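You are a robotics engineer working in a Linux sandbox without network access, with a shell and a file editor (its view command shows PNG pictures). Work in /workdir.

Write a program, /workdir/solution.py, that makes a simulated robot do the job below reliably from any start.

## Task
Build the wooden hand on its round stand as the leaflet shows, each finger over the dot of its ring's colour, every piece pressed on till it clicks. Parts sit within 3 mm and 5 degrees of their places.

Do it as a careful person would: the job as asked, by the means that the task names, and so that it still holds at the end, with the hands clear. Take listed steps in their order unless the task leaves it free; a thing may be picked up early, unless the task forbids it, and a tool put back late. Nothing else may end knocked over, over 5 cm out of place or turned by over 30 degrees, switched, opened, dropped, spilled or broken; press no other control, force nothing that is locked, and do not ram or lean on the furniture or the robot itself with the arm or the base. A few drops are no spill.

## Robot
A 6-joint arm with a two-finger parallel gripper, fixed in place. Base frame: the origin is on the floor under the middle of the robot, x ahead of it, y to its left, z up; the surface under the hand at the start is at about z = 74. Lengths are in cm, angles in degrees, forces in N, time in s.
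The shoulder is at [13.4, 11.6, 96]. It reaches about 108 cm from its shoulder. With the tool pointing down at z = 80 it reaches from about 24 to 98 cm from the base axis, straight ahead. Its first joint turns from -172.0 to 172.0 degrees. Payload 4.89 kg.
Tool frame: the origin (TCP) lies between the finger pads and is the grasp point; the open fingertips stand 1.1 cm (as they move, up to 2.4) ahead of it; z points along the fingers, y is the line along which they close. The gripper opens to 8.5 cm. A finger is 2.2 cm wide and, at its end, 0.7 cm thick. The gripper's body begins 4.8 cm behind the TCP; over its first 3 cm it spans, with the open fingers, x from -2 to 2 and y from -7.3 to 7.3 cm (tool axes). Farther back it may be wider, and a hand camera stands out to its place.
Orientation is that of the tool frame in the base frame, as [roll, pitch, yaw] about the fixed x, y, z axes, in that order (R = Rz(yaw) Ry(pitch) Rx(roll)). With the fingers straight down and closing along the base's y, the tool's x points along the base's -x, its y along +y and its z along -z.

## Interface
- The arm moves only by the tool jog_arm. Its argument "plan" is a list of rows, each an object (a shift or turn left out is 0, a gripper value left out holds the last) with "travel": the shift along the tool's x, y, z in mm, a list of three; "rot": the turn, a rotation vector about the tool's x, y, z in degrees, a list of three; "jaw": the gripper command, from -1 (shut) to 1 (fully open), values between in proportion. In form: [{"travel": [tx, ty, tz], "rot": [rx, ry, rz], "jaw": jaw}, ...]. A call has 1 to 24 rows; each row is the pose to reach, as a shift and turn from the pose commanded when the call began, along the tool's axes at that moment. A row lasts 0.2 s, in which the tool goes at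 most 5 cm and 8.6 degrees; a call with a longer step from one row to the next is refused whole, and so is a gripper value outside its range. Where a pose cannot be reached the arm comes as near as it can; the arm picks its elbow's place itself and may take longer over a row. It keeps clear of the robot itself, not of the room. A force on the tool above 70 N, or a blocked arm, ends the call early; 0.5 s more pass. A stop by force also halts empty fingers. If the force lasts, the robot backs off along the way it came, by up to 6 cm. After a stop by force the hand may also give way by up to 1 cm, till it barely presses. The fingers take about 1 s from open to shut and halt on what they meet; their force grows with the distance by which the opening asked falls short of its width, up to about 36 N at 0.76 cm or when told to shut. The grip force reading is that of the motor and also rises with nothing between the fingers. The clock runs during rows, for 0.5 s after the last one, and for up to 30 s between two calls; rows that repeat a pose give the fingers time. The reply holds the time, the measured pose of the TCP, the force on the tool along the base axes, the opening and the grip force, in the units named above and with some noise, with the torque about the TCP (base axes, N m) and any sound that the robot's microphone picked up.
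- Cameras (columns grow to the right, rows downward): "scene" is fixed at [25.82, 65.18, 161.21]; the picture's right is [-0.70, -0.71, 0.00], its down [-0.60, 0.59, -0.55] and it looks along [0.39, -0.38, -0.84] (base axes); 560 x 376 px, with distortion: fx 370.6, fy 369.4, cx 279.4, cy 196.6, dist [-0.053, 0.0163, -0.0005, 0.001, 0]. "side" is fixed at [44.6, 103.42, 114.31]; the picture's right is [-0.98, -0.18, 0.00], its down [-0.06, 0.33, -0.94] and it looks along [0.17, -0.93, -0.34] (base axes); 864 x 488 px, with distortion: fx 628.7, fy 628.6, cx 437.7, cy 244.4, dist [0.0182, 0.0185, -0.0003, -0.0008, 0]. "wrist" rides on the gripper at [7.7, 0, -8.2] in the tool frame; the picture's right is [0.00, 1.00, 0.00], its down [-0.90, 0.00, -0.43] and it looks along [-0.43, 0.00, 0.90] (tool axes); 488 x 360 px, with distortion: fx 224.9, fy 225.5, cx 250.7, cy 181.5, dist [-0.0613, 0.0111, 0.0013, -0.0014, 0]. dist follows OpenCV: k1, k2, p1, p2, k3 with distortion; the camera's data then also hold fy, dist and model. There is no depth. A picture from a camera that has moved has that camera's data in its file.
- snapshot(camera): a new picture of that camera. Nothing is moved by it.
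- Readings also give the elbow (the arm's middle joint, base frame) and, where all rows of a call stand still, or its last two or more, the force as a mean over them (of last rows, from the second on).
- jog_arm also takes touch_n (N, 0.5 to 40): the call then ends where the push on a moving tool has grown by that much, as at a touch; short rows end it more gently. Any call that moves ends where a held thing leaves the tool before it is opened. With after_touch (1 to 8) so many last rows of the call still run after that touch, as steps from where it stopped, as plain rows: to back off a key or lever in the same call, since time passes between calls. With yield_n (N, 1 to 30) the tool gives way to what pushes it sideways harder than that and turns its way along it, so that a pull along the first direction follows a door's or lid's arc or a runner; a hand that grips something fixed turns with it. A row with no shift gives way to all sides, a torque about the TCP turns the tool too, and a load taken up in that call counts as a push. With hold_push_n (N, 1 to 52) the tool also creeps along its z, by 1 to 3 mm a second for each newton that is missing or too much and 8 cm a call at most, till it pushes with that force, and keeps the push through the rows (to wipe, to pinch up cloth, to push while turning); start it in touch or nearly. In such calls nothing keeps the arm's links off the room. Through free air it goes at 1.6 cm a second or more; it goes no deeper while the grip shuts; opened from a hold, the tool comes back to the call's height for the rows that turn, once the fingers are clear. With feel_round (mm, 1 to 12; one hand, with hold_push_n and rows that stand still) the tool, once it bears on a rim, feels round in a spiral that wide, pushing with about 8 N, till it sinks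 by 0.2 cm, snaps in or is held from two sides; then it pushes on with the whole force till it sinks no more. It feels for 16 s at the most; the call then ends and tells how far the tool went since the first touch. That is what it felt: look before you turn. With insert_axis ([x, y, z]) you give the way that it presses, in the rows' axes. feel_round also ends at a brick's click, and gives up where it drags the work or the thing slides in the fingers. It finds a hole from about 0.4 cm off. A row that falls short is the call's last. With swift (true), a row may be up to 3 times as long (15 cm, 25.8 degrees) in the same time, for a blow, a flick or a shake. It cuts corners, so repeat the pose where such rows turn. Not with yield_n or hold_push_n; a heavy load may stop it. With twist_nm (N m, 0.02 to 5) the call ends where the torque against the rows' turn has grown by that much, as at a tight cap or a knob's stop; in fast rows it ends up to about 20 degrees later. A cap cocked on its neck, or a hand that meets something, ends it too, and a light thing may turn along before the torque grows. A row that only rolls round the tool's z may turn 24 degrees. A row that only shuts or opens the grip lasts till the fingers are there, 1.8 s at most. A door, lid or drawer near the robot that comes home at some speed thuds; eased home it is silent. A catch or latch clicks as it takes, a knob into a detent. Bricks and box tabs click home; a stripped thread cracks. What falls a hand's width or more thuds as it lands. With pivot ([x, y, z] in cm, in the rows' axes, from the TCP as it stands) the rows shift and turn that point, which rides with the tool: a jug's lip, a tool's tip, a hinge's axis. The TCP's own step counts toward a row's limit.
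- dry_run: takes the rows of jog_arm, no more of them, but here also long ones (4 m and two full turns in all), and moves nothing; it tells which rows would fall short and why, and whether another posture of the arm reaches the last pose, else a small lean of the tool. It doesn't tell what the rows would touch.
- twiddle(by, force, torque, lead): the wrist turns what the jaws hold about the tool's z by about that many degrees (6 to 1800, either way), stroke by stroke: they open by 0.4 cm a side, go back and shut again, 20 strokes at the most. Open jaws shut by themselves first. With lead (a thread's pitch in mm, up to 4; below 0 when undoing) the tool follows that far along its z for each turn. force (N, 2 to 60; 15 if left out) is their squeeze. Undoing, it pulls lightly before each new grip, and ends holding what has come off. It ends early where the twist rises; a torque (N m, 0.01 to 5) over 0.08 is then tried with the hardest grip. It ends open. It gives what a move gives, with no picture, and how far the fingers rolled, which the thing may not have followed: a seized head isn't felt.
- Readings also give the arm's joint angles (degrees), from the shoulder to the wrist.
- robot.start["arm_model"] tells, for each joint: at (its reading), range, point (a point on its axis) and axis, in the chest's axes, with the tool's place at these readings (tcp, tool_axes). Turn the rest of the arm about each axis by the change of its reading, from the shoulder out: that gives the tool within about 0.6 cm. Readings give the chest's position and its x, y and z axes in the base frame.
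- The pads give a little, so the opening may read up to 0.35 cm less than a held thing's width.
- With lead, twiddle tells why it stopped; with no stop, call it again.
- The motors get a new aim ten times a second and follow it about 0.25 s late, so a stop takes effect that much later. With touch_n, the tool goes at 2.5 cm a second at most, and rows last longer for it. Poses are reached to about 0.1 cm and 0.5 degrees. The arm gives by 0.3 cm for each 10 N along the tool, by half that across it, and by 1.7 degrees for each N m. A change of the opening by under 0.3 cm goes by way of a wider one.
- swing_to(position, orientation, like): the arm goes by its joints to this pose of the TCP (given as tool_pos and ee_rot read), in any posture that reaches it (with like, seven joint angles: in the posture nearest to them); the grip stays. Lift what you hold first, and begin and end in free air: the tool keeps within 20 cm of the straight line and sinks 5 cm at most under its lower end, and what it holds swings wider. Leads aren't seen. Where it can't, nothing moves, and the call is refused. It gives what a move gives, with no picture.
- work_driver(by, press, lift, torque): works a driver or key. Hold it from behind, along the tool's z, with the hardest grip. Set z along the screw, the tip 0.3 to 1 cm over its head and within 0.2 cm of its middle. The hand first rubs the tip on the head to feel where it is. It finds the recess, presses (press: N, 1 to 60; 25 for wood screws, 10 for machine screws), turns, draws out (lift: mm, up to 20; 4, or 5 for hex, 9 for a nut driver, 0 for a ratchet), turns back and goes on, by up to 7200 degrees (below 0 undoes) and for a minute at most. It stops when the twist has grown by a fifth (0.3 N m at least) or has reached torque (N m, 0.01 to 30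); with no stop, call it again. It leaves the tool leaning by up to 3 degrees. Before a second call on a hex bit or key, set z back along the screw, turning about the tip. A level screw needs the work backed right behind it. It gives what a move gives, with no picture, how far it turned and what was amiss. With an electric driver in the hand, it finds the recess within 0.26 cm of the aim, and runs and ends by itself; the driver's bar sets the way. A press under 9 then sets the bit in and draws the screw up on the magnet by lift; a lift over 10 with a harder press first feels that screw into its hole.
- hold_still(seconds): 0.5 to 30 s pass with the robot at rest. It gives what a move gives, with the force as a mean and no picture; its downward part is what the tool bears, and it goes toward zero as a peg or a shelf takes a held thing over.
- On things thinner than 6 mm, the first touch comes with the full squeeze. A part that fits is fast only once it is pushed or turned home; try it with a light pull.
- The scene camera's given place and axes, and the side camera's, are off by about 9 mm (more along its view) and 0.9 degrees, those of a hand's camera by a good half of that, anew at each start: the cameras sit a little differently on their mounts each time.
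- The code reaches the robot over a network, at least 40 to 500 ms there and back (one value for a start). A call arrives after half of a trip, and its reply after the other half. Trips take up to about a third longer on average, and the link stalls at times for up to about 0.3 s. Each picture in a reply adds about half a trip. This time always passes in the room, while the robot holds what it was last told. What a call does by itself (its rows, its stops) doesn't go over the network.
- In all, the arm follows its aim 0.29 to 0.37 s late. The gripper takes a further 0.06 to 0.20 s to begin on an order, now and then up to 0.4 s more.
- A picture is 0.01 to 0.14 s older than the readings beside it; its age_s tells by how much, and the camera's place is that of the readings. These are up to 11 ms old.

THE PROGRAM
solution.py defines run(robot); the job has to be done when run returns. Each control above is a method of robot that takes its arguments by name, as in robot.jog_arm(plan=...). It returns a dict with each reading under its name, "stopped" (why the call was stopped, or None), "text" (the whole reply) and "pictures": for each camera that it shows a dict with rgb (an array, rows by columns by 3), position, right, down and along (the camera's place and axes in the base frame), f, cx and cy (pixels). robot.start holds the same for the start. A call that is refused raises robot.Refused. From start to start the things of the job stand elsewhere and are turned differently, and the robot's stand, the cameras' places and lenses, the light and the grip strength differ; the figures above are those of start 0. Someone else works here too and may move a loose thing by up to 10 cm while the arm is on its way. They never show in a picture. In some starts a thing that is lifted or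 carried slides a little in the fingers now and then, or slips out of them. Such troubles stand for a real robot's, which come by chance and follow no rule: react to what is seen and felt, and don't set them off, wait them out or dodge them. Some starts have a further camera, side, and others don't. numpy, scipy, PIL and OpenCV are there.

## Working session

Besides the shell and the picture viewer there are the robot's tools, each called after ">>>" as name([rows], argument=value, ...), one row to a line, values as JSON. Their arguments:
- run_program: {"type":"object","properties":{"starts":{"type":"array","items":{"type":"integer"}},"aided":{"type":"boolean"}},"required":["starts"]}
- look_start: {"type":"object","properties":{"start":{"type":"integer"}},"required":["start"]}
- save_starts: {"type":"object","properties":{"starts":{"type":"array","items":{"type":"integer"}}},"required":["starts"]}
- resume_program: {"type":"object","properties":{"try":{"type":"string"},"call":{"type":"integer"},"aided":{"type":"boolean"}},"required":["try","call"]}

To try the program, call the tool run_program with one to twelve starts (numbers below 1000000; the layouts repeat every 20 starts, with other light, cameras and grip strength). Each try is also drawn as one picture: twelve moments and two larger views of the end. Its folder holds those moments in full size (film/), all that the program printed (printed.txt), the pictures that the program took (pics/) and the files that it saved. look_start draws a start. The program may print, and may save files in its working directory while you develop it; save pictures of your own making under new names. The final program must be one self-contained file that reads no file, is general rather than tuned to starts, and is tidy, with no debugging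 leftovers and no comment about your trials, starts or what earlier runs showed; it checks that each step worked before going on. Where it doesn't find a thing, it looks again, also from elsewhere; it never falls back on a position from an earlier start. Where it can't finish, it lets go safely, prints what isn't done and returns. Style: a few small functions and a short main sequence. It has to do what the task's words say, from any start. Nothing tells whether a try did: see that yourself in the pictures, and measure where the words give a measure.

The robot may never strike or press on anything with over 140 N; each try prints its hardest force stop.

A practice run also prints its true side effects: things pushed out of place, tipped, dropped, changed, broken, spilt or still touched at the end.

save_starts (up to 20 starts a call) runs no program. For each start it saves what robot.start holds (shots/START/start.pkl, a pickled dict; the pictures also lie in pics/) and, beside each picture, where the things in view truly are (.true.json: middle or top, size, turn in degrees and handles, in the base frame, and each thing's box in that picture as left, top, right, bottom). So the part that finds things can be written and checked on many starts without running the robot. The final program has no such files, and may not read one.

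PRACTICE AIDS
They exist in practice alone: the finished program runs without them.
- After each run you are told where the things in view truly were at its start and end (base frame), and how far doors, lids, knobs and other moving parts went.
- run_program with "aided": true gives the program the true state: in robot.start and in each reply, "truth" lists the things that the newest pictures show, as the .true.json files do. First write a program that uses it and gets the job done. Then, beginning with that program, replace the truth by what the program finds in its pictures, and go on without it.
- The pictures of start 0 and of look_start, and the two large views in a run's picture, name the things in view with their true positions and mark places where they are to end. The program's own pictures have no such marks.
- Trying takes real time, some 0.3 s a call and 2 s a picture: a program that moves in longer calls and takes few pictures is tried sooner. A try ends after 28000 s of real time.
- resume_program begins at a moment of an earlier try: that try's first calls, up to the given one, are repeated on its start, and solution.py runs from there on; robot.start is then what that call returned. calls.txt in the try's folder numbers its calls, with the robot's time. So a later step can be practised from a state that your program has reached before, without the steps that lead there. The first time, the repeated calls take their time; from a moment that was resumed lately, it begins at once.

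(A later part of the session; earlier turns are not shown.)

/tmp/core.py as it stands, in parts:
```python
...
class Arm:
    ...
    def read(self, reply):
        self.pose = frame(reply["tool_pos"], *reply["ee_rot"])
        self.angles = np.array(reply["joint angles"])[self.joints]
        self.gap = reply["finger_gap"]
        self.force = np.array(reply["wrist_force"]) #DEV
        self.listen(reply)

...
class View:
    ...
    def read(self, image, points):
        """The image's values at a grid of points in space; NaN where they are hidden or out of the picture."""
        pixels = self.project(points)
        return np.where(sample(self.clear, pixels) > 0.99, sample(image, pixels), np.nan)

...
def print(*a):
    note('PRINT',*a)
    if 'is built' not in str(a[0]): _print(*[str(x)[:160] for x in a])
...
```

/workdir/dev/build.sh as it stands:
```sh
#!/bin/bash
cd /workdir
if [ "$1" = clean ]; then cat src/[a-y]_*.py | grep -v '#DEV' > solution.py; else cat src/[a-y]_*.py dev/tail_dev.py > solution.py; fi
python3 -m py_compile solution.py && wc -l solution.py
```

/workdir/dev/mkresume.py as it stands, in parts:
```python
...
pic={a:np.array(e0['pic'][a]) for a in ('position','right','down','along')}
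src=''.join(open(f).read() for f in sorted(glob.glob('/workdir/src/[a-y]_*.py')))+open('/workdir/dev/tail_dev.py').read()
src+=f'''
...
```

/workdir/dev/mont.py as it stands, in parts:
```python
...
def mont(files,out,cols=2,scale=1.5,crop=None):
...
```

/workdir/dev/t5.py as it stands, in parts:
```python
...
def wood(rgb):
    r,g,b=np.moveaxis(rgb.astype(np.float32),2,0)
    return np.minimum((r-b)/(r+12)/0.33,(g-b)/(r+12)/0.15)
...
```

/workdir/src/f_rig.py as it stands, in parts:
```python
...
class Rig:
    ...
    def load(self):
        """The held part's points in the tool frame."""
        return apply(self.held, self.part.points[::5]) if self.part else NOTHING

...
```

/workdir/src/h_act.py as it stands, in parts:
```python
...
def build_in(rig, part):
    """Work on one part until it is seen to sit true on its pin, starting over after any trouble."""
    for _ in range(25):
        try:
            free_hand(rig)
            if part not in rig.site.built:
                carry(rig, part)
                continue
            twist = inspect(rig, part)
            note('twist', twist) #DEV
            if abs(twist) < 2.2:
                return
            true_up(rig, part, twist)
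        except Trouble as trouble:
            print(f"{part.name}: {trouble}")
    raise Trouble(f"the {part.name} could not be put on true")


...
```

>>> run_program(starts=[1004,1005,1006,1007,1008,1009,1010,1011,1012,1013,1014,1015])

```text
start 1004: the program ran to its end; ended at 733 s after 299 calls; force stops 0; side effects: none; picture: runs/036_start1004/film.png
truly, at the start (base frame, cm): wooden wrist middle [60.4, 62.1, 77.7], turned 121.0 degrees; wooden palm middle [44.9, 24.0, 78.1], turned 107.0 degrees; black-ringed finger middle [56.5, 46.5, 78.5], turned -90.0 degrees; green-ringed finger middle [56.5, 17.5, 78.2], turned -90.0 degrees; red-ringed finger middle [63.0, 10.5, 78.1], turned -90.0 degrees; blue-ringed finger middle [73.0, 51.7, 77.4], turned 146.0 degrees; wooden thumb middle [47.0, 56.2, 74.8], turned -71.0 degrees
truly, at the end (base frame, cm): wooden wrist middle [60.0, 31.5, 79.6], turned 76.0 degrees; wooden palm middle [60.0, 32.6, 85.4], turned -90.0 degrees; black-ringed finger middle [60.0, 32.5, 92.3], turned 135.0 degrees; green-ringed finger middle [60.0, 30.6, 92.0], turned 165.0 degrees; red-ringed finger middle [60.0, 34.4, 91.8], turned 165.0 degrees; blue-ringed finger middle [60.0, 28.7, 91.2], turned 26.0 degrees; wooden thumb middle [60.0, 37.1, 86.4], turned -89.0 degrees; round hand stand middle [60.0, 31.5, 76.3], turned -90.0 degrees; wooden hand drawing board middle [65.0, 31.5, 74.9], turned -90.0 degrees
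The hand is built: every part has clicked on and is seen in its place.

start 1005: the program ran to its end; ended at 1503 s after 573 calls; force stops 0; side effects: none; picture: runs/036_start1005/film.png
truly, at the start (base frame, cm): wooden wrist middle [64.7, 50.1, 77.7], turned -144.0 degrees; wooden palm middle [57.5, 44.2, 78.9], turned -109.0 degrees; black-ringed finger middle [51.5, 46.5, 78.5], turned -90.0 degrees; green-ringed finger middle [51.5, 17.5, 78.2], turned -90.0 degrees; red-ringed finger middle [58.0, 10.5, 78.1], turned -90.0 degrees; blue-ringed finger middle [47.2, 39.3, 77.4], turned -142.0 degrees; wooden thumb middle [66.0, 43.3, 77.4], turned 13.0 degrees; round hand stand middle [55.0, 31.5, 76.3], turned -90.0 degrees; wooden hand drawing board middle [60.0, 31.5, 74.9], turned -90.0 degrees; wooden hand leaflet middle [87.7, 30.6, 87.3], turned -91.0 degrees
truly, at the end (base frame, cm): wooden wrist middle [55.0, 31.5, 79.6], turned 170.0 degrees; wooden palm middle [55.0, 32.7, 85.4], turned -90.0 degrees; black-ringed finger middle [55.0, 32.5, 92.3], turned 81.0 degrees; green-ringed finger middle [55.0, 30.6, 92.0], turned 166.0 degrees; red-ringed finger middle [55.0, 34.4, 91.8], turned 165.0 degrees; blue-ringed finger middle [55.0, 28.7, 91.2], turned 109.0 degrees; wooden thumb middle [55.1, 37.1, 86.4], turned -91.0 degrees; round hand stand middle [55.0, 31.5, 76.3], turned -90.0 degrees; wooden hand drawing board middle [60.0, 31.5, 74.9], turned -90.0 degrees
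black-ringed finger: the move stopped early: stopped in row 6: the held thing left the tool; the commanded pose is now the measured one
black-ringed finger: it slipped out of the fingers
black-ringed finger: it slipped out of the fingers
black-ringed finger: the move stopped early: stopped in row 10: the held thing left the tool; the commanded pose is now the measured one
black-ringed finger: the move stopped early: stopped in row 9: the held thing left the tool; the commanded pose is now the measured one
black-ringed finger: the move stopped early: stopped in row 6: the held thing left the tool; the commanded pose is now the measured one
The hand is built: every part has clicked on and is seen in its place.

start 1006: the program ran to its end; ended at 809 s after 329 calls; force stops 0; side effects: none; picture: runs/036_start1006/film.png
truly, at the start (base frame, cm): wooden wrist middle [47.5, 33.1, 76.9], turned -159.0 degrees; wooden palm middle [80.1, 32.1, 78.9], turned -38.0 degrees; black-ringed finger middle [61.5, 46.5, 78.5], turned -90.0 degrees; green-ringed finger middle [61.5, 17.5, 78.2], turned -90.0 degrees; red-ringed finger middle [68.0, 10.5, 78.1], turned -90.0 degrees; blue-ringed finger middle [42.8, 45.5, 76.6], turned 102.0 degrees; wooden thumb middle [61.6, 42.6, 77.4], turned -145.0 degrees
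truly, at the end (base frame, cm): wooden wrist middle [65.0, 31.5, 79.6], turned 171.0 degrees; wooden palm middle [65.0, 32.7, 85.4], turned -90.0 degrees; black-ringed finger middle [65.0, 32.5, 92.3], turned 105.0 degrees; green-ringed finger middle [65.0, 30.6, 92.0], turned 165.0 degrees; red-ringed finger middle [65.0, 34.4, 91.8], turned 165.0 degrees; blue-ringed finger middle [64.9, 28.7, 91.2], turned -50.0 degrees; wooden thumb middle [65.0, 37.1, 86.4], turned -92.0 degrees; round hand stand middle [65.0, 31.5, 76.3], turned -90.0 degrees; wooden hand drawing board middle [70.0, 31.5, 74.9], turned -90.0 degrees
thumb: the move stopped early: stopped in row 6: the held thing left the tool; the commanded pose is now the measured one
The hand is built: every part has clicked on and is seen in its place.

start 1007: the program ran to its end; ended at 760 s after 294 calls; force stops 0; side effects: none; picture: runs/036_start1007/film.png
truly, at the start (base frame, cm): wooden wrist middle [51.8, 56.3, 77.7], turned -22.0 degrees; wooden palm middle [72.3, 33.8, 78.9], turned 81.0 degrees; black-ringed finger middle [51.5, 41.5, 78.5], turned -90.0 degrees; green-ringed finger middle [51.5, 12.5, 78.2], turned -90.0 degrees; red-ringed finger middle [58.0, 5.5, 78.1], turned -90.0 degrees; blue-ringed finger middle [59.0, 53.6, 77.4], turned -41.0 degrees; wooden thumb middle [64.7, 50.4, 77.4], turned -100.0 degrees
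truly, at the end (base frame, cm): wooden wrist middle [54.9, 26.6, 79.6], turned -51.0 degrees; wooden palm middle [54.9, 27.7, 85.4], turned -89.0 degrees; black-ringed finger middle [54.9, 27.5, 92.3], turned 135.0 degrees; green-ringed finger middle [55.0, 25.6, 92.0], turned 165.0 degrees; red-ringed finger middle [54.9, 29.4, 91.8], turned -179.0 degrees; blue-ringed finger middle [55.0, 23.7, 91.2], turned -150.0 degrees; wooden thumb middle [54.9, 32.2, 86.4], turned -89.0 degrees; round hand stand middle [54.9, 26.6, 76.3], turned -89.0 degrees; wooden hand drawing board middle [60.0, 26.5, 74.9], turned -90.0 degrees
The hand is built: every part has clicked on and is seen in its place.

start 1008: the program ran to its end; ended at 739 s after 312 calls; force stops 0; side effects: none; picture: runs/036_start1008/film.png
truly, at the start (base frame, cm): wooden wrist middle [82.9, 29.8, 77.7], turned 128.0 degrees; wooden palm middle [68.5, 17.4, 78.9], turned 41.0 degrees; black-ringed finger middle [61.5, 46.5, 78.5], turned -90.0 degrees; green-ringed finger middle [61.5, 17.5, 78.2], turned -90.0 degrees; red-ringed finger middle [68.0, 10.5, 78.1], turned -90.0 degrees; blue-ringed finger middle [71.9, 60.6, 77.4], turned 89.0 degrees; wooden thumb middle [78.7, 52.7, 77.4], turned 13.0 degrees
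truly, at the end (base frame, cm): wooden wrist middle [65.0, 31.5, 79.6], turned 113.0 degrees; wooden palm middle [65.0, 32.7, 85.4], turned -90.0 degrees; black-ringed finger middle [65.0, 32.5, 92.3], turned 150.0 degrees; green-ringed finger middle [64.9, 30.6, 92.0], turned 165.0 degrees; red-ringed finger middle [65.0, 34.4, 91.8], turned 165.0 degrees; blue-ringed finger middle [64.9, 28.7, 91.2], turned -45.0 degrees; wooden thumb middle [65.0, 37.1, 86.4], turned -90.0 degrees; round hand stand middle [65.0, 31.5, 76.3], turned -90.0 degrees; wooden hand drawing board middle [70.0, 31.5, 74.9], turned -90.0 degrees
The hand is built: every part has clicked on and is seen in its place.

start 1009: the program ran to its end; ended at 851 s after 349 calls; force stops 0; side effects: none; picture: runs/036_start1009/film.png
truly, at the start (base frame, cm): wooden wrist middle [64.0, 66.2, 77.7], turned -85.0 degrees; wooden palm middle [49.4, 12.7, 78.9], turned -82.0 degrees; black-ringed finger middle [51.5, 51.5, 78.5], turned -90.0 degrees; green-ringed finger middle [51.5, 22.5, 78.2], turned -90.0 degrees; red-ringed finger middle [58.0, 15.5, 78.1], turned -90.0 degrees; blue-ringed finger middle [69.7, 51.3, 77.4], turned 68.0 degrees; wooden thumb middle [66.1, 38.9, 77.4], turned -83.0 degrees; round hand stand middle [55.0, 36.5, 76.3], turned -90.0 degrees; wooden hand drawing board middle [60.0, 36.5, 74.9], turned -90.0 degrees; wooden hand leaflet middle [87.8, 34.4, 87.3], turned -89.0 degrees
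truly, at the end (base frame, cm): wooden wrist middle [55.0, 36.5, 79.6], turned -134.0 degrees; wooden palm middle [55.0, 37.6, 85.4], turned -90.0 degrees; black-ringed finger middle [55.0, 37.4, 92.3], turned -167.0 degrees; green-ringed finger middle [55.0, 35.5, 92.0], turned 170.0 degrees; red-ringed finger middle [55.0, 39.3, 91.8], turned 165.0 degrees; blue-ringed finger middle [55.0, 33.6, 91.2], turned -50.0 degrees; wooden thumb middle [55.0, 42.1, 86.4], turned -91.0 degrees; round hand stand middle [55.0, 36.5, 76.3], turned -90.0 degrees; wooden hand drawing board middle [60.0, 36.5, 74.9], turned -90.0 degrees
black-ringed finger: the move stopped early: stopped in row 14: the held thing left the tool; the commanded pose is now the measured one
The hand is built: every part has clicked on and is seen in its place.

start 1010: the program ran to its end; ended at 753 s after 331 calls; force stops 0; side effects: none; picture: runs/036_start1010/film.png
truly, at the start (base frame, cm): wooden wrist middle [61.2, 55.6, 77.7], turned -140.0 degrees; wooden palm middle [83.4, 50.1, 78.9], turned -161.0 degrees; black-ringed finger middle [66.5, 46.5, 78.5], turned -90.0 degrees; green-ringed finger middle [66.5, 17.5, 78.2], turned -90.0 degrees; red-ringed finger middle [73.0, 10.5, 78.1], turned -90.0 degrees; blue-ringed finger middle [62.0, 61.2, 77.4], turned -82.0 degrees; wooden thumb middle [85.7, 35.7, 77.4], turned -109.0 degrees; round hand stand middle [70.0, 31.5, 76.3], turned -90.0 degrees; wooden hand drawing board middle [75.0, 31.5, 74.9], turned -90.0 degrees
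truly, at the end (base frame, cm): wooden wrist middle [70.0, 31.5, 79.6], turned 174.0 degrees; wooden palm middle [70.0, 32.7, 85.4], turned -90.0 degrees; black-ringed finger middle [70.0, 32.5, 92.3], turned 150.0 degrees; green-ringed finger middle [70.0, 30.6, 92.0], turned 165.0 degrees; red-ringed finger middle [70.0, 34.4, 91.8], turned 165.0 degrees; blue-ringed finger middle [70.0, 28.7, 91.2], turned 140.0 degrees; wooden thumb middle [70.0, 37.1, 86.4], turned -89.0 degrees; round hand stand middle [70.0, 31.5, 76.3], turned -90.0 degrees; wooden hand drawing board middle [75.0, 31.5, 74.9], turned -90.0 degrees
palm: the move stopped early: stopped in row 6: the held thing left the tool; the commanded pose is now the measured one
The hand is built: every part has clicked on and is seen in its place.

start 1011: the program ran to its end; ended at 676 s after 312 calls; force stops 0; side effects: none; picture: runs/036_start1011/film.png
truly, at the start (base frame, cm): wooden wrist middle [72.2, 39.1, 77.7], turned 88.0 degrees; wooden palm middle [67.6, 54.0, 78.9], turned 95.0 degrees; black-ringed finger middle [51.5, 51.5, 78.5], turned -90.0 degrees; green-ringed finger middle [51.5, 22.5, 78.2], turned -90.0 degrees; red-ringed finger middle [58.0, 15.5, 78.1], turned -90.0 degrees; blue-ringed finger middle [39.0, 48.1, 76.6], turned 98.0 degrees; wooden thumb middle [69.5, 33.3, 77.4], turned -36.0 degrees; round hand stand middle [55.0, 36.5, 76.3], turned -90.0 degrees; wooden hand drawing board middle [60.0, 36.5, 74.9], turned -90.0 degrees
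truly, at the end (base frame, cm): wooden wrist middle [54.9, 36.5, 79.6], turned 58.0 degrees; wooden palm middle [55.0, 37.6, 85.4], turned -90.0 degrees; black-ringed finger middle [55.0, 37.4, 92.3], turned 135.0 degrees; green-ringed finger middle [54.9, 35.5, 92.0], turned 150.0 degrees; red-ringed finger middle [55.0, 39.3, 91.8], turned 165.0 degrees; blue-ringed finger middle [54.9, 33.6, 91.2], turned -38.0 degrees; wooden thumb middle [55.0, 42.1, 86.4], turned -89.0 degrees; round hand stand middle [54.9, 36.5, 76.3], turned -90.0 degrees; wooden hand drawing board middle [60.0, 36.5, 74.9], turned -90.0 degrees
The hand is built: every part has clicked on and is seen in its place.

start 1012: the program ran to its end; ended at 726 s after 301 calls; force stops 0; side effects: none; picture: runs/036_start1012/film.png
truly, at the start (base frame, cm): wooden wrist middle [43.2, 33.9, 76.9], turned 113.0 degrees; wooden palm middle [54.5, 4.8, 78.9], turned 4.0 degrees; black-ringed finger middle [56.5, 46.5, 78.5], turned -90.0 degrees; green-ringed finger middle [56.5, 17.5, 78.2], turned -90.0 degrees; red-ringed finger middle [63.0, 10.5, 78.1], turned -90.0 degrees; blue-ringed finger middle [54.5, 41.9, 77.4], turned 103.0 degrees; wooden thumb middle [70.5, 43.7, 77.4], turned -33.0 degrees
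truly, at the end (base frame, cm): wooden wrist middle [60.0, 31.5, 79.6], turned 68.0 degrees; wooden palm middle [60.0, 32.7, 85.4], turned -89.0 degrees; black-ringed finger middle [60.0, 32.5, 92.3], turned 135.0 degrees; green-ringed finger middle [60.0, 30.6, 92.0], turned 165.0 degrees; red-ringed finger middle [60.0, 34.4, 91.8], turned 165.0 degrees; blue-ringed finger middle [60.0, 28.7, 91.2], turned 13.0 degrees; wooden thumb middle [59.9, 37.1, 86.4], turned -89.0 degrees; round hand stand middle [60.0, 31.5, 76.3], turned -90.0 degrees; wooden hand drawing board middle [65.0, 31.5, 74.9], turned -90.0 degrees
The hand is built: every part has clicked on and is seen in its place.

start 1013: the program ran to its end; ended at 714 s after 294 calls; force stops 0; side effects: none; picture: runs/036_start1013/film.png
truly, at the start (base frame, cm): wooden wrist middle [74.7, 57.0, 77.7], turned -99.0 degrees; wooden palm middle [49.4, 22.6, 78.1], turned 32.0 degrees; black-ringed finger middle [61.5, 51.5, 78.5], turned -90.0 degrees; green-ringed finger middle [61.5, 22.5, 78.2], turned -90.0 degrees; red-ringed finger middle [68.0, 15.5, 78.1], turned -90.0 degrees; blue-ringed finger middle [50.2, 44.0, 76.6], turned -105.0 degrees; wooden thumb middle [74.1, 65.8, 77.4], turned 31.0 degrees
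truly, at the end (base frame, cm): wooden wrist middle [65.0, 36.5, 79.6], turned -129.0 degrees; wooden palm middle [65.0, 37.7, 85.4], turned -90.0 degrees; black-ringed finger middle [65.0, 37.5, 92.3], turned 135.0 degrees; green-ringed finger middle [65.0, 35.6, 92.0], turned 165.0 degrees; red-ringed finger middle [65.0, 39.4, 91.8], turned 165.0 degrees; blue-ringed finger middle [65.0, 33.7, 91.2], turned 119.0 degrees; wooden thumb middle [65.0, 42.1, 86.4], turned -91.0 degrees; round hand stand middle [65.0, 36.5, 76.3], turned -90.0 degrees; wooden hand drawing board middle [70.0, 36.5, 74.9], turned -90.0 degrees
The hand is built: every part has clicked on and is seen in its place.

start 1014: the program ran to its end; ended at 765 s after 294 calls; force stops 0; side effects: none; picture: runs/036_start1014/film.png
truly, at the start (base frame, cm): wooden wrist middle [69.9, 47.2, 77.7], turned -134.0 degrees; wooden palm middle [70.8, 31.5, 78.9], turned -24.0 degrees; black-ringed finger middle [51.5, 46.5, 78.5], turned -90.0 degrees; green-ringed finger middle [51.5, 17.5, 78.2], turned -90.0 degrees; red-ringed finger middle [58.0, 10.5, 78.1], turned -90.0 degrees; blue-ringed finger middle [54.9, 23.3, 77.4], turned 92.0 degrees; wooden thumb middle [46.6, 60.4, 77.4], turned -6.0 degrees
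truly, at the end (base frame, cm): wooden wrist middle [55.0, 31.5, 79.6], turned -164.0 degrees; wooden palm middle [55.0, 32.7, 85.4], turned -90.0 degrees; black-ringed finger middle [55.0, 32.5, 92.3], turned 135.0 degrees; green-ringed finger middle [55.0, 30.6, 92.0], turned 165.0 degrees; red-ringed finger middle [55.0, 34.4, 91.8], turned 165.0 degrees; blue-ringed finger middle [55.0, 28.7, 91.2], turned -84.0 degrees; wooden thumb middle [55.0, 37.1, 86.4], turned -89.0 degrees; round hand stand middle [55.0, 31.5, 76.3], turned -90.0 degrees; wooden hand drawing board middle [60.0, 31.5, 74.9], turned -90.0 degrees
The hand is built: every part has clicked on and is seen in its place.

start 1015: the program ran to its end; ended at 609 s after 270 calls; force stops 0; side effects: none; picture: runs/036_start1015/film.png
truly, at the start (base frame, cm): wooden wrist middle [54.8, 52.1, 76.9], turned 178.0 degrees; wooden palm middle [80.5, 34.7, 78.9], turned -86.0 degrees; black-ringed finger middle [66.5, 51.5, 78.5], turned -90.0 degrees; green-ringed finger middle [66.5, 22.5, 78.2], turned -90.0 degrees; red-ringed finger middle [73.0, 15.5, 78.1], turned -90.0 degrees; blue-ringed finger middle [58.5, 35.1, 76.6], turned 41.0 degrees; wooden thumb middle [45.2, 50.7, 76.6], turned -9.0 degrees
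truly, at the end (base frame, cm): wooden wrist middle [70.0, 36.5, 79.6], turned 133.0 degrees; wooden palm middle [70.0, 37.7, 85.4], turned -90.0 degrees; black-ringed finger middle [70.0, 37.5, 92.3], turned 135.0 degrees; green-ringed finger middle [70.0, 35.6, 92.0], turned 165.0 degrees; red-ringed finger middle [70.0, 39.4, 91.8], turned 165.0 degrees; blue-ringed finger middle [70.0, 33.7, 91.2], turned -78.0 degrees; wooden thumb middle [70.0, 42.1, 86.4], turned -89.0 degrees; round hand stand middle [70.0, 36.5, 76.3], turned -90.0 degrees; wooden hand drawing board middle [75.0, 36.5, 74.9], turned -90.0 degrees
The hand is built: every part has clicked on and is seen in its place.
```

```bash
cd /workdir; cp solution.py dev/fallback_036.py; ls runs/036_start1005 runs/036_start1005/film; head -5 runs/036_start1005/calls.txt | cut -c1-200; for s in $(seq 1004 1015); do echo $s snaps $(grep -o snap[^s] runs/036_start$s/calls.txt | wc -l) pops $(grep -o "pop" runs/036_start$s/calls.txt | wc -l) thuds $(grep -o "thud" runs/036_start$s/calls.txt | wc -l); done; grep -n -i "left the tool\|thud" runs/036_start1005/calls.txt | cut -c1-220
```

```text
runs/036_start1005:
calls.txt
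film
film.png
pics
printed.txt
solution.py

runs/036_start1005/film:
00_0s.png
01_36s.png
02_103s.png
03_157s.png
04_224s.png
05_318s.png
06_488s.png
07_687s.png
08_985s.png
09_1159s.png
10_1355s.png
11_1503s.png
1 0.2 s snapshot
2 5.1 s jog_arm
3 5.3 s snapshot
4 9.0 s jog_arm
5 9.2 s snapshot
1004 snaps 0 pops 0 thuds 0
1005 snaps 0 pops 0 thuds 0
1006 snaps 0 pops 0 thuds 0
1007 snaps 0 pops 0 thuds 0
1008 snaps 0 pops 0 thuds 0
1009 snaps 0 pops 0 thuds 0
1010 snaps 0 pops 0 thuds 0
1011 snaps 0 pops 0 thuds 0
1012 snaps 0 pops 0 thuds 0
1013 snaps 0 pops 0 thuds 0
1014 snaps 0 pops 0 thuds 0
1015 snaps 0 pops 0 thuds 0
```

View /workdir/runs/036_start1005/film.png

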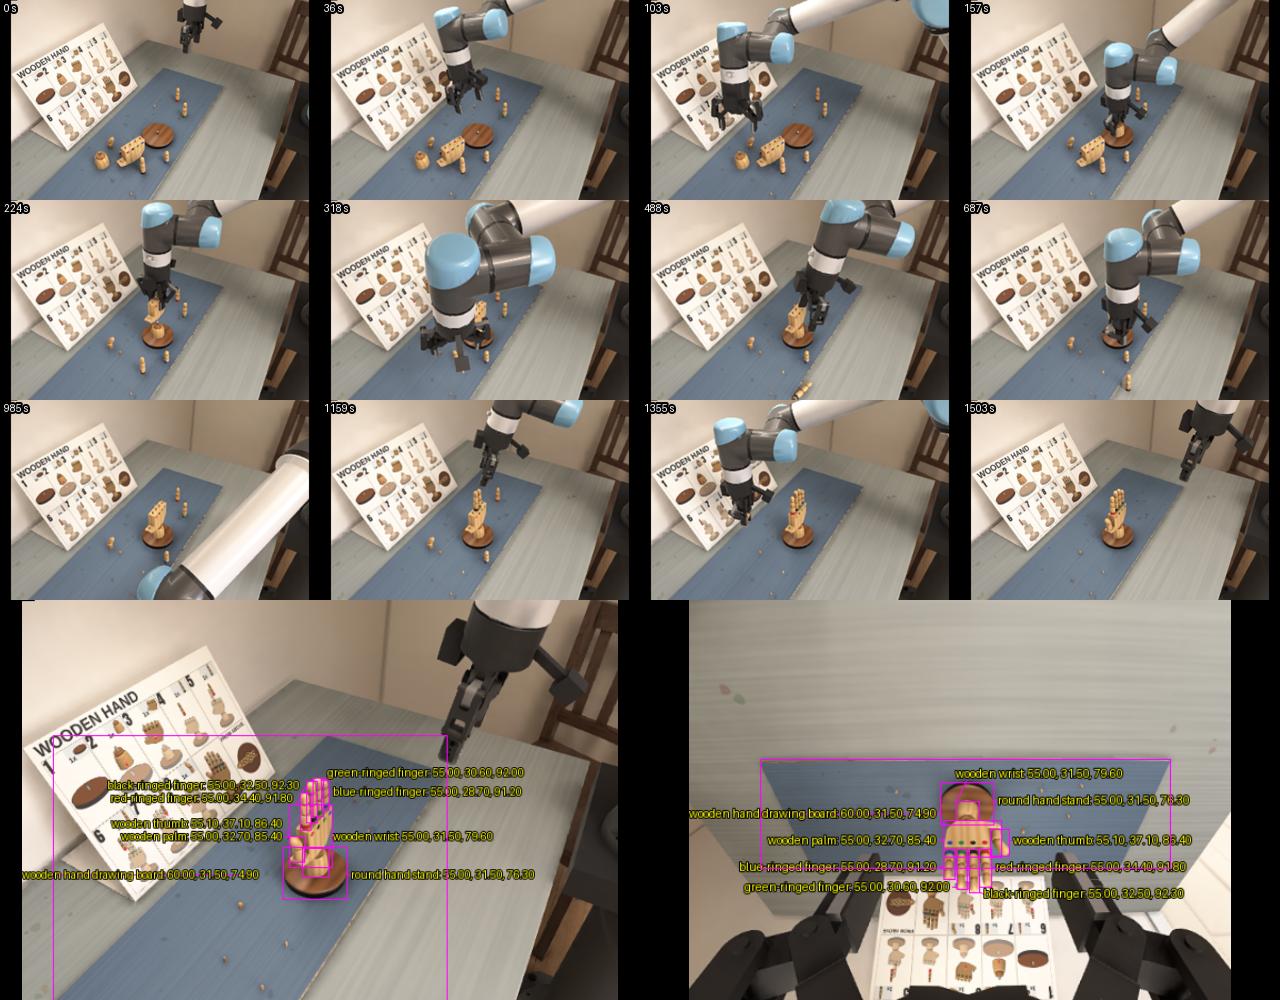

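```bash
cd /workdir; ls runs/036_start1004/pics | tail -4; cat > dev/ends.py <<'E'
import sys,glob,json,cv2,numpy as np,re
sys.path.insert(0,'/workdir/dev'); from mont import mont
ims=[]
for d in sorted(glob.glob(f'runs/{sys.argv[1]}_start*')):
    im=cv2.imread(d+'/film.png')[600:,640:]
    f=sorted(glob.glob(d+'/film/*.png'))[-1]; im=cv2.imread(f); 
    b,g,r=cv2.split(im.astype(int)); wood=((r-b>70)&(r>120)).astype(np.uint8); wood[:,:int(im.shape[1]*.3)]=0
    n,lab,st,c=cv2.connectedComponentsWithStats(cv2.morphologyEx(wood,cv2.MORPH_CLOSE,np.ones((5,5))))
    k=1+st[1:,4].argmax(); x,y=c[k].astype(int)
    t=cv2.resize(np.pad(im,((70,70),(70,70),(0,0)))[y+5:y+125,x+25:x+115],None,fx=3,fy=3,interpolation=cv2.INTER_CUBIC); cv2.putText(t,d[-4:],(4,18),0,.6,(0,0,255),2); ims.append(t)
mont(ims,'v/a.png',6,1)
E
python3 - <<'E'
import sys,glob,json,cv2,numpy as np
sys.path.insert(0,'/workdir/dev'); from mont import mont
print(open(sorted(glob.glob('runs/036_start1004/pics/*.json'))[-1]).read()[:600])
E
```

```text
340_wrist.json
340_wrist.png
342_wrist.json
342_wrist.png
{"position": [52.44, 44.51, 104.52], "right": [0.7116, 0.7025, 0.0032], "down": [0.5792, -0.5892, 0.5632], "along": [0.3976, -0.3989, -0.8263], "f": 224.9, "cx": 250.7, "cy": 181.5, "fy": 225.5, "dist": [-0.0613, 0.0111, 0.0013, -0.0014, 0], "model": "radial", "age_s": 0.019}
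```

```bash
cd /workdir; cat > dev/ends.py <<'E'
import sys,glob,json,cv2,numpy as np,re
sys.path.insert(0,'/workdir/dev'); from mont import mont
ims=[]
for d in sorted(glob.glob(f'runs/{sys.argv[1]}_start*')):
    best=None
    for j in sorted(glob.glob(d+'/pics/*_wrist.json'),key=lambda s:int(re.findall(r'(\d+)_wrist',s)[0]))[-3:]:
        c=json.load(open(j)); k=abs(c['along'][0])
        if best is None or k>best[0]: best=(k,j)
    im=cv2.imread(best[1][:-5]+'.png')[90:290,150:350]
    t=cv2.resize(cv2.rotate(im,cv2.ROTATE_180),None,fx=1.7,fy=1.7,interpolation=cv2.INTER_CUBIC); cv2.putText(t,d.split('start')[-1],(4,18),0,.6,(0,0,255),2); ims.append(t)
mont(ims,'v/a.png',4,1)
E
python3 dev/ends.py 036
```

```text
(no output)
```

View /workdir/v/a.png

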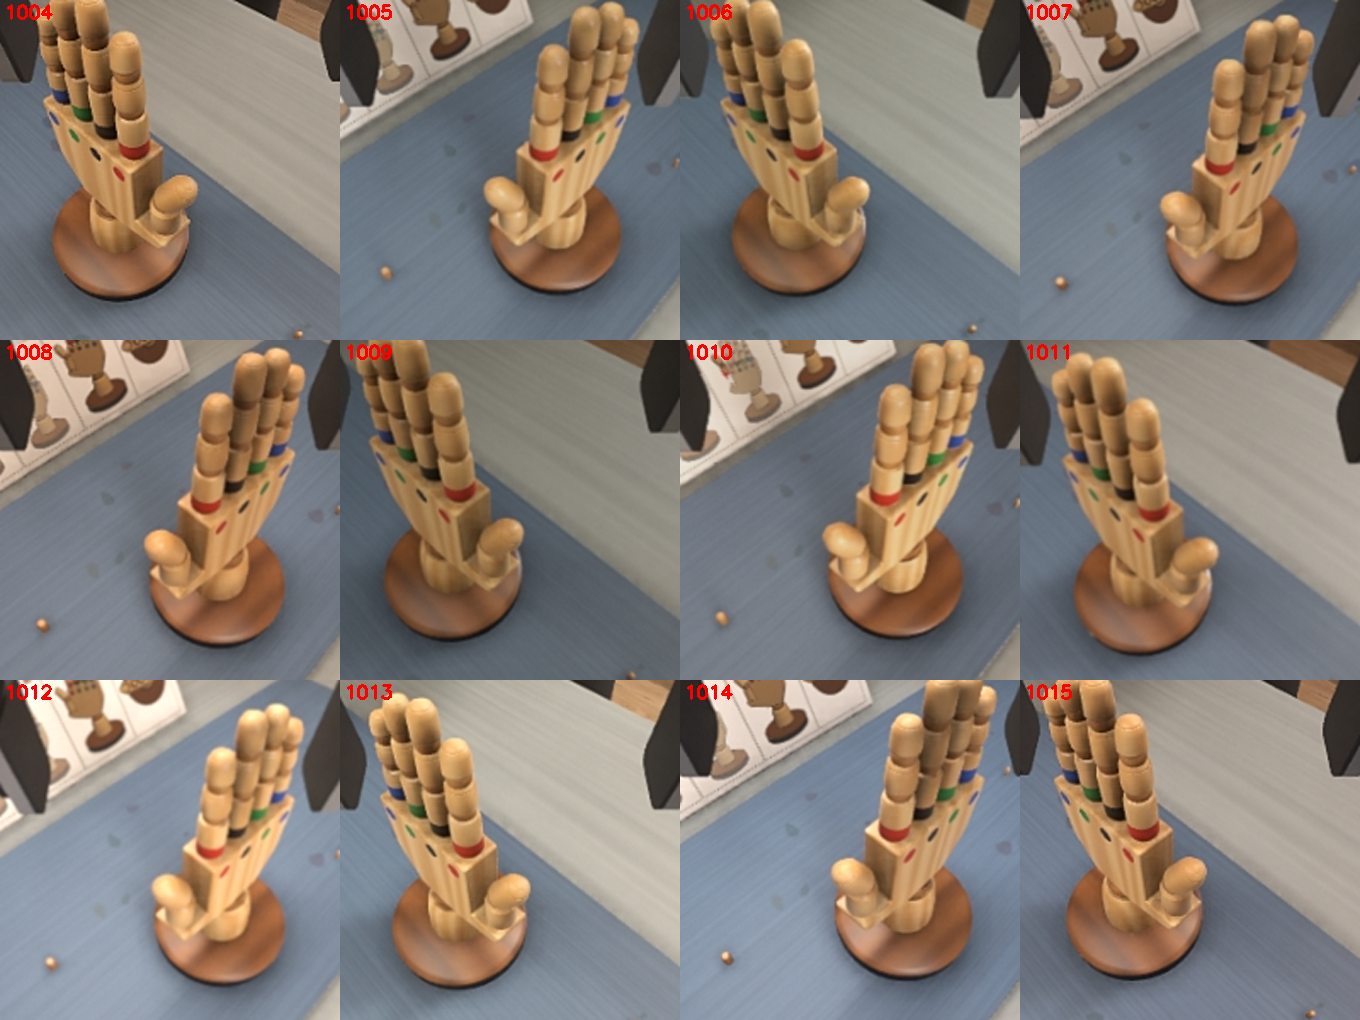

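```bash
cd /workdir; sed -i 's/for _ in range(25):/for _ in range(50):/' src/h_act.py; dev/build.sh clean; diff solution.py dev/fallback_036.py
```

```text
1232 solution.py
1197c1197
<     for _ in range(50):
---
>     for _ in range(25):
```

>>> run_program(starts=[1016,1017,1018,1019,1020,1021,1022,1023,1024,1025,1026,1027])

```text
start 1016: the program ran to its end; ended at 808 s after 338 calls; force stops 0; side effects: none; picture: runs/037_start1016/film.png
truly, at the start (base frame, cm): wooden wrist middle [44.6, 43.6, 76.9], turned 166.0 degrees; wooden palm middle [73.2, 21.2, 78.9], turned 126.0 degrees; black-ringed finger middle [56.5, 51.5, 78.5], turned -90.0 degrees; green-ringed finger middle [56.5, 22.5, 78.2], turned -90.0 degrees; red-ringed finger middle [63.0, 15.5, 78.1], turned -90.0 degrees; blue-ringed finger middle [42.0, 38.3, 76.6], turned 145.0 degrees; wooden thumb middle [66.2, 58.9, 77.4], turned -171.0 degrees; round hand stand middle [60.0, 36.5, 76.3], turned -90.0 degrees; wooden hand drawing board middle [65.0, 36.5, 74.9], turned -90.0 degrees
truly, at the end (base frame, cm): wooden wrist middle [60.0, 36.5, 79.6], turned 121.0 degrees; wooden palm middle [60.0, 37.7, 85.4], turned -90.0 degrees; black-ringed finger middle [60.0, 37.5, 92.3], turned 136.0 degrees; green-ringed finger middle [60.0, 35.6, 92.0], turned 165.0 degrees; red-ringed finger middle [60.0, 39.4, 91.8], turned 165.0 degrees; blue-ringed finger middle [60.0, 33.7, 91.2], turned 11.0 degrees; wooden thumb middle [60.0, 42.1, 86.4], turned -89.0 degrees; round hand stand middle [60.0, 36.5, 76.3], turned -90.0 degrees; wooden hand drawing board middle [65.0, 36.5, 74.9], turned -90.0 degrees
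thumb: the move stopped early: stopped in row 9: the held thing left the tool; the commanded pose is now the measured one
The hand is built: every part has clicked on and is seen in its place.

start 1017: the program ran to its end; ended at 702 s after 289 calls; force stops 0; side effects: none; picture: runs/037_start1017/film.png
truly, at the start (base frame, cm): wooden wrist middle [67.1, 52.1, 77.7], turned -132.0 degrees; wooden palm middle [39.5, 26.9, 78.1], turned -79.0 degrees; black-ringed finger middle [51.5, 51.5, 78.5], turned -90.0 degrees; green-ringed finger middle [51.5, 22.5, 78.2], turned -90.0 degrees; red-ringed finger middle [58.0, 15.5, 78.1], turned -90.0 degrees; blue-ringed finger middle [45.8, 52.6, 77.4], turned -50.0 degrees; wooden thumb middle [59.7, 47.0, 77.4], turned 41.0 degrees
truly, at the end (base frame, cm): wooden wrist middle [55.0, 36.5, 79.6], turned -177.0 degrees; wooden palm middle [55.0, 37.7, 85.4], turned -90.0 degrees; black-ringed finger middle [55.0, 37.5, 92.3], turned 135.0 degrees; green-ringed finger middle [55.0, 35.6, 92.0], turned 150.0 degrees; red-ringed finger middle [55.0, 39.4, 91.8], turned 165.0 degrees; blue-ringed finger middle [55.0, 33.7, 91.2], turned 175.0 degrees; wooden thumb middle [55.0, 42.1, 86.4], turned -89.0 degrees; round hand stand middle [55.0, 36.5, 76.3], turned -90.0 degrees; wooden hand drawing board middle [60.0, 36.5, 74.9], turned -90.0 degrees
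The hand is built: every part has clicked on and is seen in its place.

start 1018: the program ran to its end; ended at 637 s after 295 calls; force stops 0; side effects: none; picture: runs/037_start1018/film.png
truly, at the start (base frame, cm): wooden wrist middle [74.9, 46.8, 77.7], turned -56.0 degrees; wooden palm middle [79.8, 36.6, 78.9], turned -178.0 degrees; black-ringed finger middle [61.5, 51.5, 78.5], turned -90.0 degrees; green-ringed finger middle [61.5, 22.5, 78.2], turned -90.0 degrees; red-ringed finger middle [68.0, 15.5, 78.1], turned -90.0 degrees; blue-ringed finger middle [56.1, 41.5, 77.4], turned 111.0 degrees; wooden thumb middle [68.9, 62.8, 77.4], turned 78.0 degrees; round hand stand middle [65.0, 36.5, 76.3], turned -90.0 degrees; wooden hand drawing board middle [70.0, 36.5, 74.9], turned -90.0 degrees
truly, at the end (base frame, cm): wooden wrist middle [65.0, 36.5, 79.6], turned -71.0 degrees; wooden palm middle [65.0, 37.6, 85.4], turned -90.0 degrees; black-ringed finger middle [65.0, 37.4, 92.3], turned 135.0 degrees; green-ringed finger middle [65.0, 35.5, 92.0], turned 165.0 degrees; red-ringed finger middle [65.0, 39.3, 91.8], turned 165.0 degrees; blue-ringed finger middle [65.0, 33.6, 91.2], turned 7.0 degrees; wooden thumb middle [65.0, 42.1, 86.4], turned -91.0 degrees; round hand stand middle [65.0, 36.5, 76.3], turned -90.0 degrees; wooden hand drawing board middle [70.0, 36.5, 74.9], turned -90.0 degrees
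The hand is built: every part has clicked on and is seen in its place.

start 1019: the program ran to its end; ended at 626 s after 278 calls; force stops 0; side effects: none; picture: runs/037_start1019/film.png
truly, at the start (base frame, cm): wooden wrist middle [37.5, 30.0, 76.9], turned 78.0 degrees; wooden palm middle [66.8, 27.0, 78.9], turned 34.0 degrees; black-ringed finger middle [51.5, 46.5, 78.5], turned -90.0 degrees; green-ringed finger middle [51.5, 17.5, 78.2], turned -90.0 degrees; red-ringed finger middle [58.0, 10.5, 78.1], turned -90.0 degrees; blue-ringed finger middle [66.9, 53.1, 77.4], turned -9.0 degrees; wooden thumb middle [45.0, 37.5, 77.4], turned 26.0 degrees; round hand stand middle [55.0, 31.5, 76.3], turned -90.0 degrees; wooden hand drawing board middle [60.0, 31.5, 74.9], turned -90.0 degrees
truly, at the end (base frame, cm): wooden wrist middle [55.0, 31.5, 79.6], turned 34.0 degrees; wooden palm middle [55.0, 32.7, 85.4], turned -90.0 degrees; black-ringed finger middle [55.0, 32.5, 92.3], turned 135.0 degrees; green-ringed finger middle [55.0, 30.6, 92.0], turned 165.0 degrees; red-ringed finger middle [55.0, 34.4, 91.8], turned 165.0 degrees; blue-ringed finger middle [55.0, 28.7, 91.2], turned -143.0 degrees; wooden thumb middle [55.0, 37.1, 86.4], turned -91.0 degrees; round hand stand middle [55.0, 31.5, 76.3], turned -90.0 degrees; wooden hand drawing board middle [60.0, 31.5, 74.9], turned -90.0 degrees
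The hand is built: every part has clicked on and is seen in its place.

start 1020: the program ran to its end; ended at 922 s after 376 calls; force stops 0; side effects: none; picture: runs/037_start1020/film.png
truly, at the start (base frame, cm): wooden wrist middle [53.4, 51.7, 77.4], turned 52.0 degrees; wooden palm middle [76.3, 20.6, 78.9], turned 84.0 degrees; black-ringed finger middle [61.5, 46.5, 78.5], turned -90.0 degrees; green-ringed finger middle [61.5, 17.5, 78.2], turned -90.0 degrees; red-ringed finger middle [68.0, 10.5, 78.1], turned -90.0 degrees; blue-ringed finger middle [62.5, 55.7, 77.4], turned -41.0 degrees; wooden thumb middle [81.0, 30.9, 77.4], turned -96.0 degrees
truly, at the end (base frame, cm): wooden wrist middle [65.0, 31.5, 79.6], turned 50.0 degrees; wooden palm middle [65.0, 32.7, 85.4], turned -91.0 degrees; black-ringed finger middle [65.0, 32.5, 92.3], turned 43.0 degrees; green-ringed finger middle [65.0, 30.6, 92.0], turned 164.0 degrees; red-ringed finger middle [65.0, 34.4, 91.8], turned 165.0 degrees; blue-ringed finger middle [65.0, 28.7, 91.2], turned -173.0 degrees; wooden thumb middle [65.0, 37.1, 86.4], turned -91.0 degrees; round hand stand middle [65.0, 31.5, 76.3], turned -90.0 degrees; wooden hand drawing board middle [70.0, 31.5, 74.9], turned -90.0 degrees
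palm: the move stopped early: stopped in row 6: the held thing left the tool; the commanded pose is now the measured one
black-ringed finger: the move stopped early: stopped in row 6: the held thing left the tool; the commanded pose is now the measured one
The hand is built: every part has clicked on and is seen in its place.

start 1021: the program ran to its end; ended at 783 s after 315 calls; force stops 0; side effects: none; picture: runs/037_start1021/film.png
truly, at the start (base frame, cm): wooden wrist middle [74.5, 58.7, 77.7], turned 135.0 degrees; wooden palm middle [77.9, 35.3, 78.9], turned -128.0 degrees; black-ringed finger middle [61.5, 56.5, 78.5], turned -90.0 degrees; green-ringed finger middle [61.5, 27.5, 78.2], turned -90.0 degrees; red-ringed finger middle [68.0, 20.5, 78.1], turned -90.0 degrees; blue-ringed finger middle [73.0, 43.1, 77.4], turned -88.0 degrees; wooden thumb middle [81.4, 50.4, 77.4], turned -103.0 degrees; round hand stand middle [65.0, 41.5, 76.3], turned -90.0 degrees; wooden hand drawing board middle [70.0, 41.5, 74.9], turned -90.0 degrees
truly, at the end (base frame, cm): wooden wrist middle [65.0, 41.5, 79.6], turned 90.0 degrees; wooden palm middle [65.0, 42.7, 85.4], turned -90.0 degrees; black-ringed finger middle [65.0, 42.5, 92.3], turned 135.0 degrees; green-ringed finger middle [65.0, 40.6, 92.0], turned 151.0 degrees; red-ringed finger middle [65.0, 44.4, 91.8], turned 165.0 degrees; blue-ringed finger middle [65.0, 38.7, 91.2], turned 3.0 degrees; wooden thumb middle [65.0, 47.1, 86.4], turned -89.0 degrees; round hand stand middle [65.0, 41.5, 76.3], turned -90.0 degrees; wooden hand drawing board middle [70.0, 41.5, 74.9], turned -90.0 degrees
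The hand is built: every part has clicked on and is seen in its place.

start 1022: the program ran to its end; ended at 657 s after 303 calls; force stops 0; side effects: none; picture: runs/037_start1022/film.png
truly, at the start (base frame, cm): wooden wrist middle [79.4, 35.6, 77.7], turned -73.0 degrees; wooden palm middle [51.0, 25.5, 78.1], turned 68.0 degrees; black-ringed finger middle [61.5, 51.5, 78.5], turned -90.0 degrees; green-ringed finger middle [61.5, 22.5, 78.2], turned -90.0 degrees; red-ringed finger middle [68.0, 15.5, 78.1], turned -90.0 degrees; blue-ringed finger middle [70.7, 47.8, 77.4], turned -126.0 degrees; wooden thumb middle [73.6, 35.0, 77.4], turned 176.0 degrees
truly, at the end (base frame, cm): wooden wrist middle [65.0, 36.5, 79.6], turned -103.0 degrees; wooden palm middle [65.0, 37.7, 85.4], turned -90.0 degrees; black-ringed finger middle [65.0, 37.5, 92.3], turned 135.0 degrees; green-ringed finger middle [65.0, 35.6, 92.0], turned 164.0 degrees; red-ringed finger middle [65.0, 39.4, 91.8], turned 165.0 degrees; blue-ringed finger middle [65.0, 33.7, 91.2], turned 131.0 degrees; wooden thumb middle [64.9, 42.1, 86.4], turned -88.0 degrees; round hand stand middle [65.0, 36.5, 76.3], turned -90.0 degrees; wooden hand drawing board middle [70.0, 36.5, 74.9], turned -90.0 degrees
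The hand is built: every part has clicked on and is seen in its place.

start 1023: the program ran to its end; ended at 636 s after 264 calls; force stops 0; side effects: none; picture: runs/037_start1023/film.png
truly, at the start (base frame, cm): wooden wrist middle [60.0, 24.9, 76.9], turned -24.0 degrees; wooden palm middle [60.6, -3.6, 78.1], turned 0.0 degrees; black-ringed finger middle [71.5, 26.5, 78.5], turned -90.0 degrees; green-ringed finger middle [71.5, -2.5, 78.2], turned -90.0 degrees; red-ringed finger middle [78.0, -9.5, 78.1], turned -90.0 degrees; blue-ringed finger middle [68.7, 41.9, 77.4], turned -103.0 degrees; wooden thumb middle [59.0, 12.7, 76.6], turned 29.0 degrees; round hand stand middle [75.0, 11.5, 76.3], turned -90.0 degrees; wooden hand drawing board middle [80.0, 11.5, 74.9], turned -90.0 degrees
truly, at the end (base frame, cm): wooden wrist middle [75.0, 11.5, 79.6], turned -54.0 degrees; wooden palm middle [75.0, 12.7, 85.4], turned -90.0 degrees; black-ringed finger middle [75.0, 12.5, 92.3], turned 165.0 degrees; green-ringed finger middle [75.0, 10.6, 92.0], turned 180.0 degrees; red-ringed finger middle [75.0, 14.4, 91.8], turned -165.0 degrees; blue-ringed finger middle [75.0, 8.7, 91.2], turned 136.0 degrees; wooden thumb middle [75.0, 17.1, 86.4], turned -89.0 degrees; round hand stand middle [75.0, 11.5, 76.3], turned -90.0 degrees; wooden hand drawing board middle [80.0, 11.5, 74.9], turned -90.0 degrees
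The hand is built: every part has clicked on and is seen in its place.

start 1024: the program ran to its end; ended at 1087 s after 456 calls; force stops 0; side effects: none; picture: runs/037_start1024/film.png
truly, at the start (base frame, cm): wooden wrist middle [60.4, 62.1, 77.7], turned 121.0 degrees; wooden palm middle [44.9, 24.1, 78.1], turned 107.0 degrees; black-ringed finger middle [56.5, 46.5, 78.5], turned -90.0 degrees; green-ringed finger middle [56.5, 17.5, 78.2], turned -90.0 degrees; red-ringed finger middle [63.0, 10.5, 78.1], turned -90.0 degrees; blue-ringed finger middle [73.0, 51.7, 77.4], turned 146.0 degrees; wooden thumb middle [46.9, 56.3, 74.8], turned -71.0 degrees; round hand stand middle [60.0, 31.5, 76.3], turned -90.0 degrees; wooden hand drawing board middle [65.0, 31.5, 74.9], turned -90.0 degrees
truly, at the end (base frame, cm): wooden wrist middle [60.0, 31.5, 79.6], turned 76.0 degrees; wooden palm middle [60.0, 32.7, 85.4], turned -90.0 degrees; black-ringed finger middle [60.0, 32.5, 92.3], turned 135.0 degrees; green-ringed finger middle [60.0, 30.6, 92.0], turned 165.0 degrees; red-ringed finger middle [60.0, 34.4, 91.8], turned 165.0 degrees; blue-ringed finger middle [60.0, 28.7, 91.2], turned 65.0 degrees; wooden thumb middle [60.0, 37.1, 86.4], turned -90.0 degrees; round hand stand middle [60.0, 31.5, 76.3], turned -90.0 degrees; wooden hand drawing board middle [65.0, 31.5, 74.9], turned -90.0 degrees
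blue-ringed finger: the move stopped early: stopped in row 14: the held thing left the tool; the commanded pose is now the measured one
blue-ringed finger: the gripper stopped 0.3 cm short of it
thumb: it slipped out of the fingers
The hand is built: every part has clicked on and is seen in its place.

start 1025: the program ran to its end; ended at 697 s after 299 calls; force stops 0; side effects: none; picture: runs/037_start1025/film.png
truly, at the start (base frame, cm): wooden wrist middle [64.7, 50.1, 77.7], turned -144.0 degrees; wooden palm middle [57.4, 44.2, 78.9], turned -109.0 degrees; black-ringed finger middle [51.5, 46.5, 78.5], turned -90.0 degrees; green-ringed finger middle [51.5, 17.5, 78.2], turned -90.0 degrees; red-ringed finger middle [58.0, 10.5, 78.1], turned -90.0 degrees; blue-ringed finger middle [47.2, 39.3, 77.4], turned -142.0 degrees; wooden thumb middle [66.0, 43.3, 77.4], turned 13.0 degrees
truly, at the end (base frame, cm): wooden wrist middle [55.0, 31.5, 79.6], turned 170.0 degrees; wooden palm middle [55.0, 32.7, 85.4], turned -90.0 degrees; black-ringed finger middle [55.0, 32.5, 92.3], turned 180.0 degrees; green-ringed finger middle [55.0, 30.6, 92.0], turned 165.0 degrees; red-ringed finger middle [55.0, 34.4, 91.8], turned 164.0 degrees; blue-ringed finger middle [55.0, 28.7, 91.2], turned 108.0 degrees; wooden thumb middle [55.0, 37.1, 86.4], turned -90.0 degrees; round hand stand middle [55.0, 31.5, 76.3], turned -90.0 degrees; wooden hand drawing board middle [60.0, 31.5, 74.9], turned -90.0 degrees
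The hand is built: every part has clicked on and is seen in its place.

start 1026: the program ran to its end; ended at 992 s after 410 calls; force stops 0; side effects: none; picture: runs/037_start1026/film.png
truly, at the start (base frame, cm): wooden wrist middle [47.5, 33.0, 76.9], turned -159.0 degrees; wooden palm middle [80.1, 32.1, 78.9], turned -38.0 degrees; black-ringed finger middle [61.5, 46.5, 78.5], turned -90.0 degrees; green-ringed finger middle [61.5, 17.5, 78.2], turned -90.0 degrees; red-ringed finger middle [68.0, 10.5, 78.1], turned -90.0 degrees; blue-ringed finger middle [42.8, 45.5, 76.6], turned 102.0 degrees; wooden thumb middle [61.6, 42.6, 77.4], turned -145.0 degrees; round hand stand middle [65.0, 31.5, 76.3], turned -90.0 degrees; wooden hand drawing board middle [70.0, 31.5, 74.9], turned -90.0 degrees
truly, at the end (base frame, cm): wooden wrist middle [65.0, 31.5, 79.6], turned 169.0 degrees; wooden palm middle [65.0, 32.7, 85.4], turned -90.0 degrees; black-ringed finger middle [65.0, 32.5, 92.3], turned 105.0 degrees; green-ringed finger middle [65.0, 30.6, 92.0], turned 164.0 degrees; red-ringed finger middle [65.0, 34.4, 91.8], turned 165.0 degrees; blue-ringed finger middle [65.0, 28.7, 91.2], turned -34.0 degrees; wooden thumb middle [64.9, 37.1, 86.4], turned -90.0 degrees; round hand stand middle [65.0, 31.5, 76.3], turned -90.0 degrees; wooden hand drawing board middle [70.0, 31.5, 74.9], turned -90.0 degrees
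wrist: the move stopped early: stopped in row 6: the held thing left the tool; the commanded pose is now the measured one
palm: the move stopped early: stopped in row 6: the held thing left the tool; the commanded pose is now the measured one
thumb: the move stopped early: stopped in row 7: the held thing left the tool; the commanded pose is now the measured one
The hand is built: every part has clicked on and is seen in its place.

start 1027: the program ran to its end; ended at 654 s after 277 calls; force stops 0; side effects: none; picture: runs/037_start1027/film.png
truly, at the start (base frame, cm): wooden wrist middle [51.8, 56.3, 77.7], turned -22.0 degrees; wooden palm middle [72.3, 33.8, 78.9], turned 81.0 degrees; black-ringed finger middle [51.5, 41.5, 78.5], turned -90.0 degrees; green-ringed finger middle [51.5, 12.5, 78.2], turned -90.0 degrees; red-ringed finger middle [58.0, 5.5, 78.1], turned -90.0 degrees; blue-ringed finger middle [59.0, 53.6, 77.4], turned -41.0 degrees; wooden thumb middle [64.7, 50.4, 77.4], turned -100.0 degrees
truly, at the end (base frame, cm): wooden wrist middle [55.0, 26.5, 79.6], turned -52.0 degrees; wooden palm middle [55.0, 27.6, 85.4], turned -90.0 degrees; black-ringed finger middle [55.0, 27.4, 92.3], turned 135.0 degrees; green-ringed finger middle [55.0, 25.5, 92.0], turned 165.0 degrees; red-ringed finger middle [55.0, 29.3, 91.8], turned -180.0 degrees; blue-ringed finger middle [55.0, 23.6, 91.2], turned -176.0 degrees; wooden thumb middle [55.0, 32.1, 86.4], turned -90.0 degrees; round hand stand middle [55.0, 26.5, 76.3], turned -90.0 degrees; wooden hand drawing board middle [60.0, 26.5, 74.9], turned -90.0 degrees
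The hand is built: every part has clicked on and is seen in its place.
```

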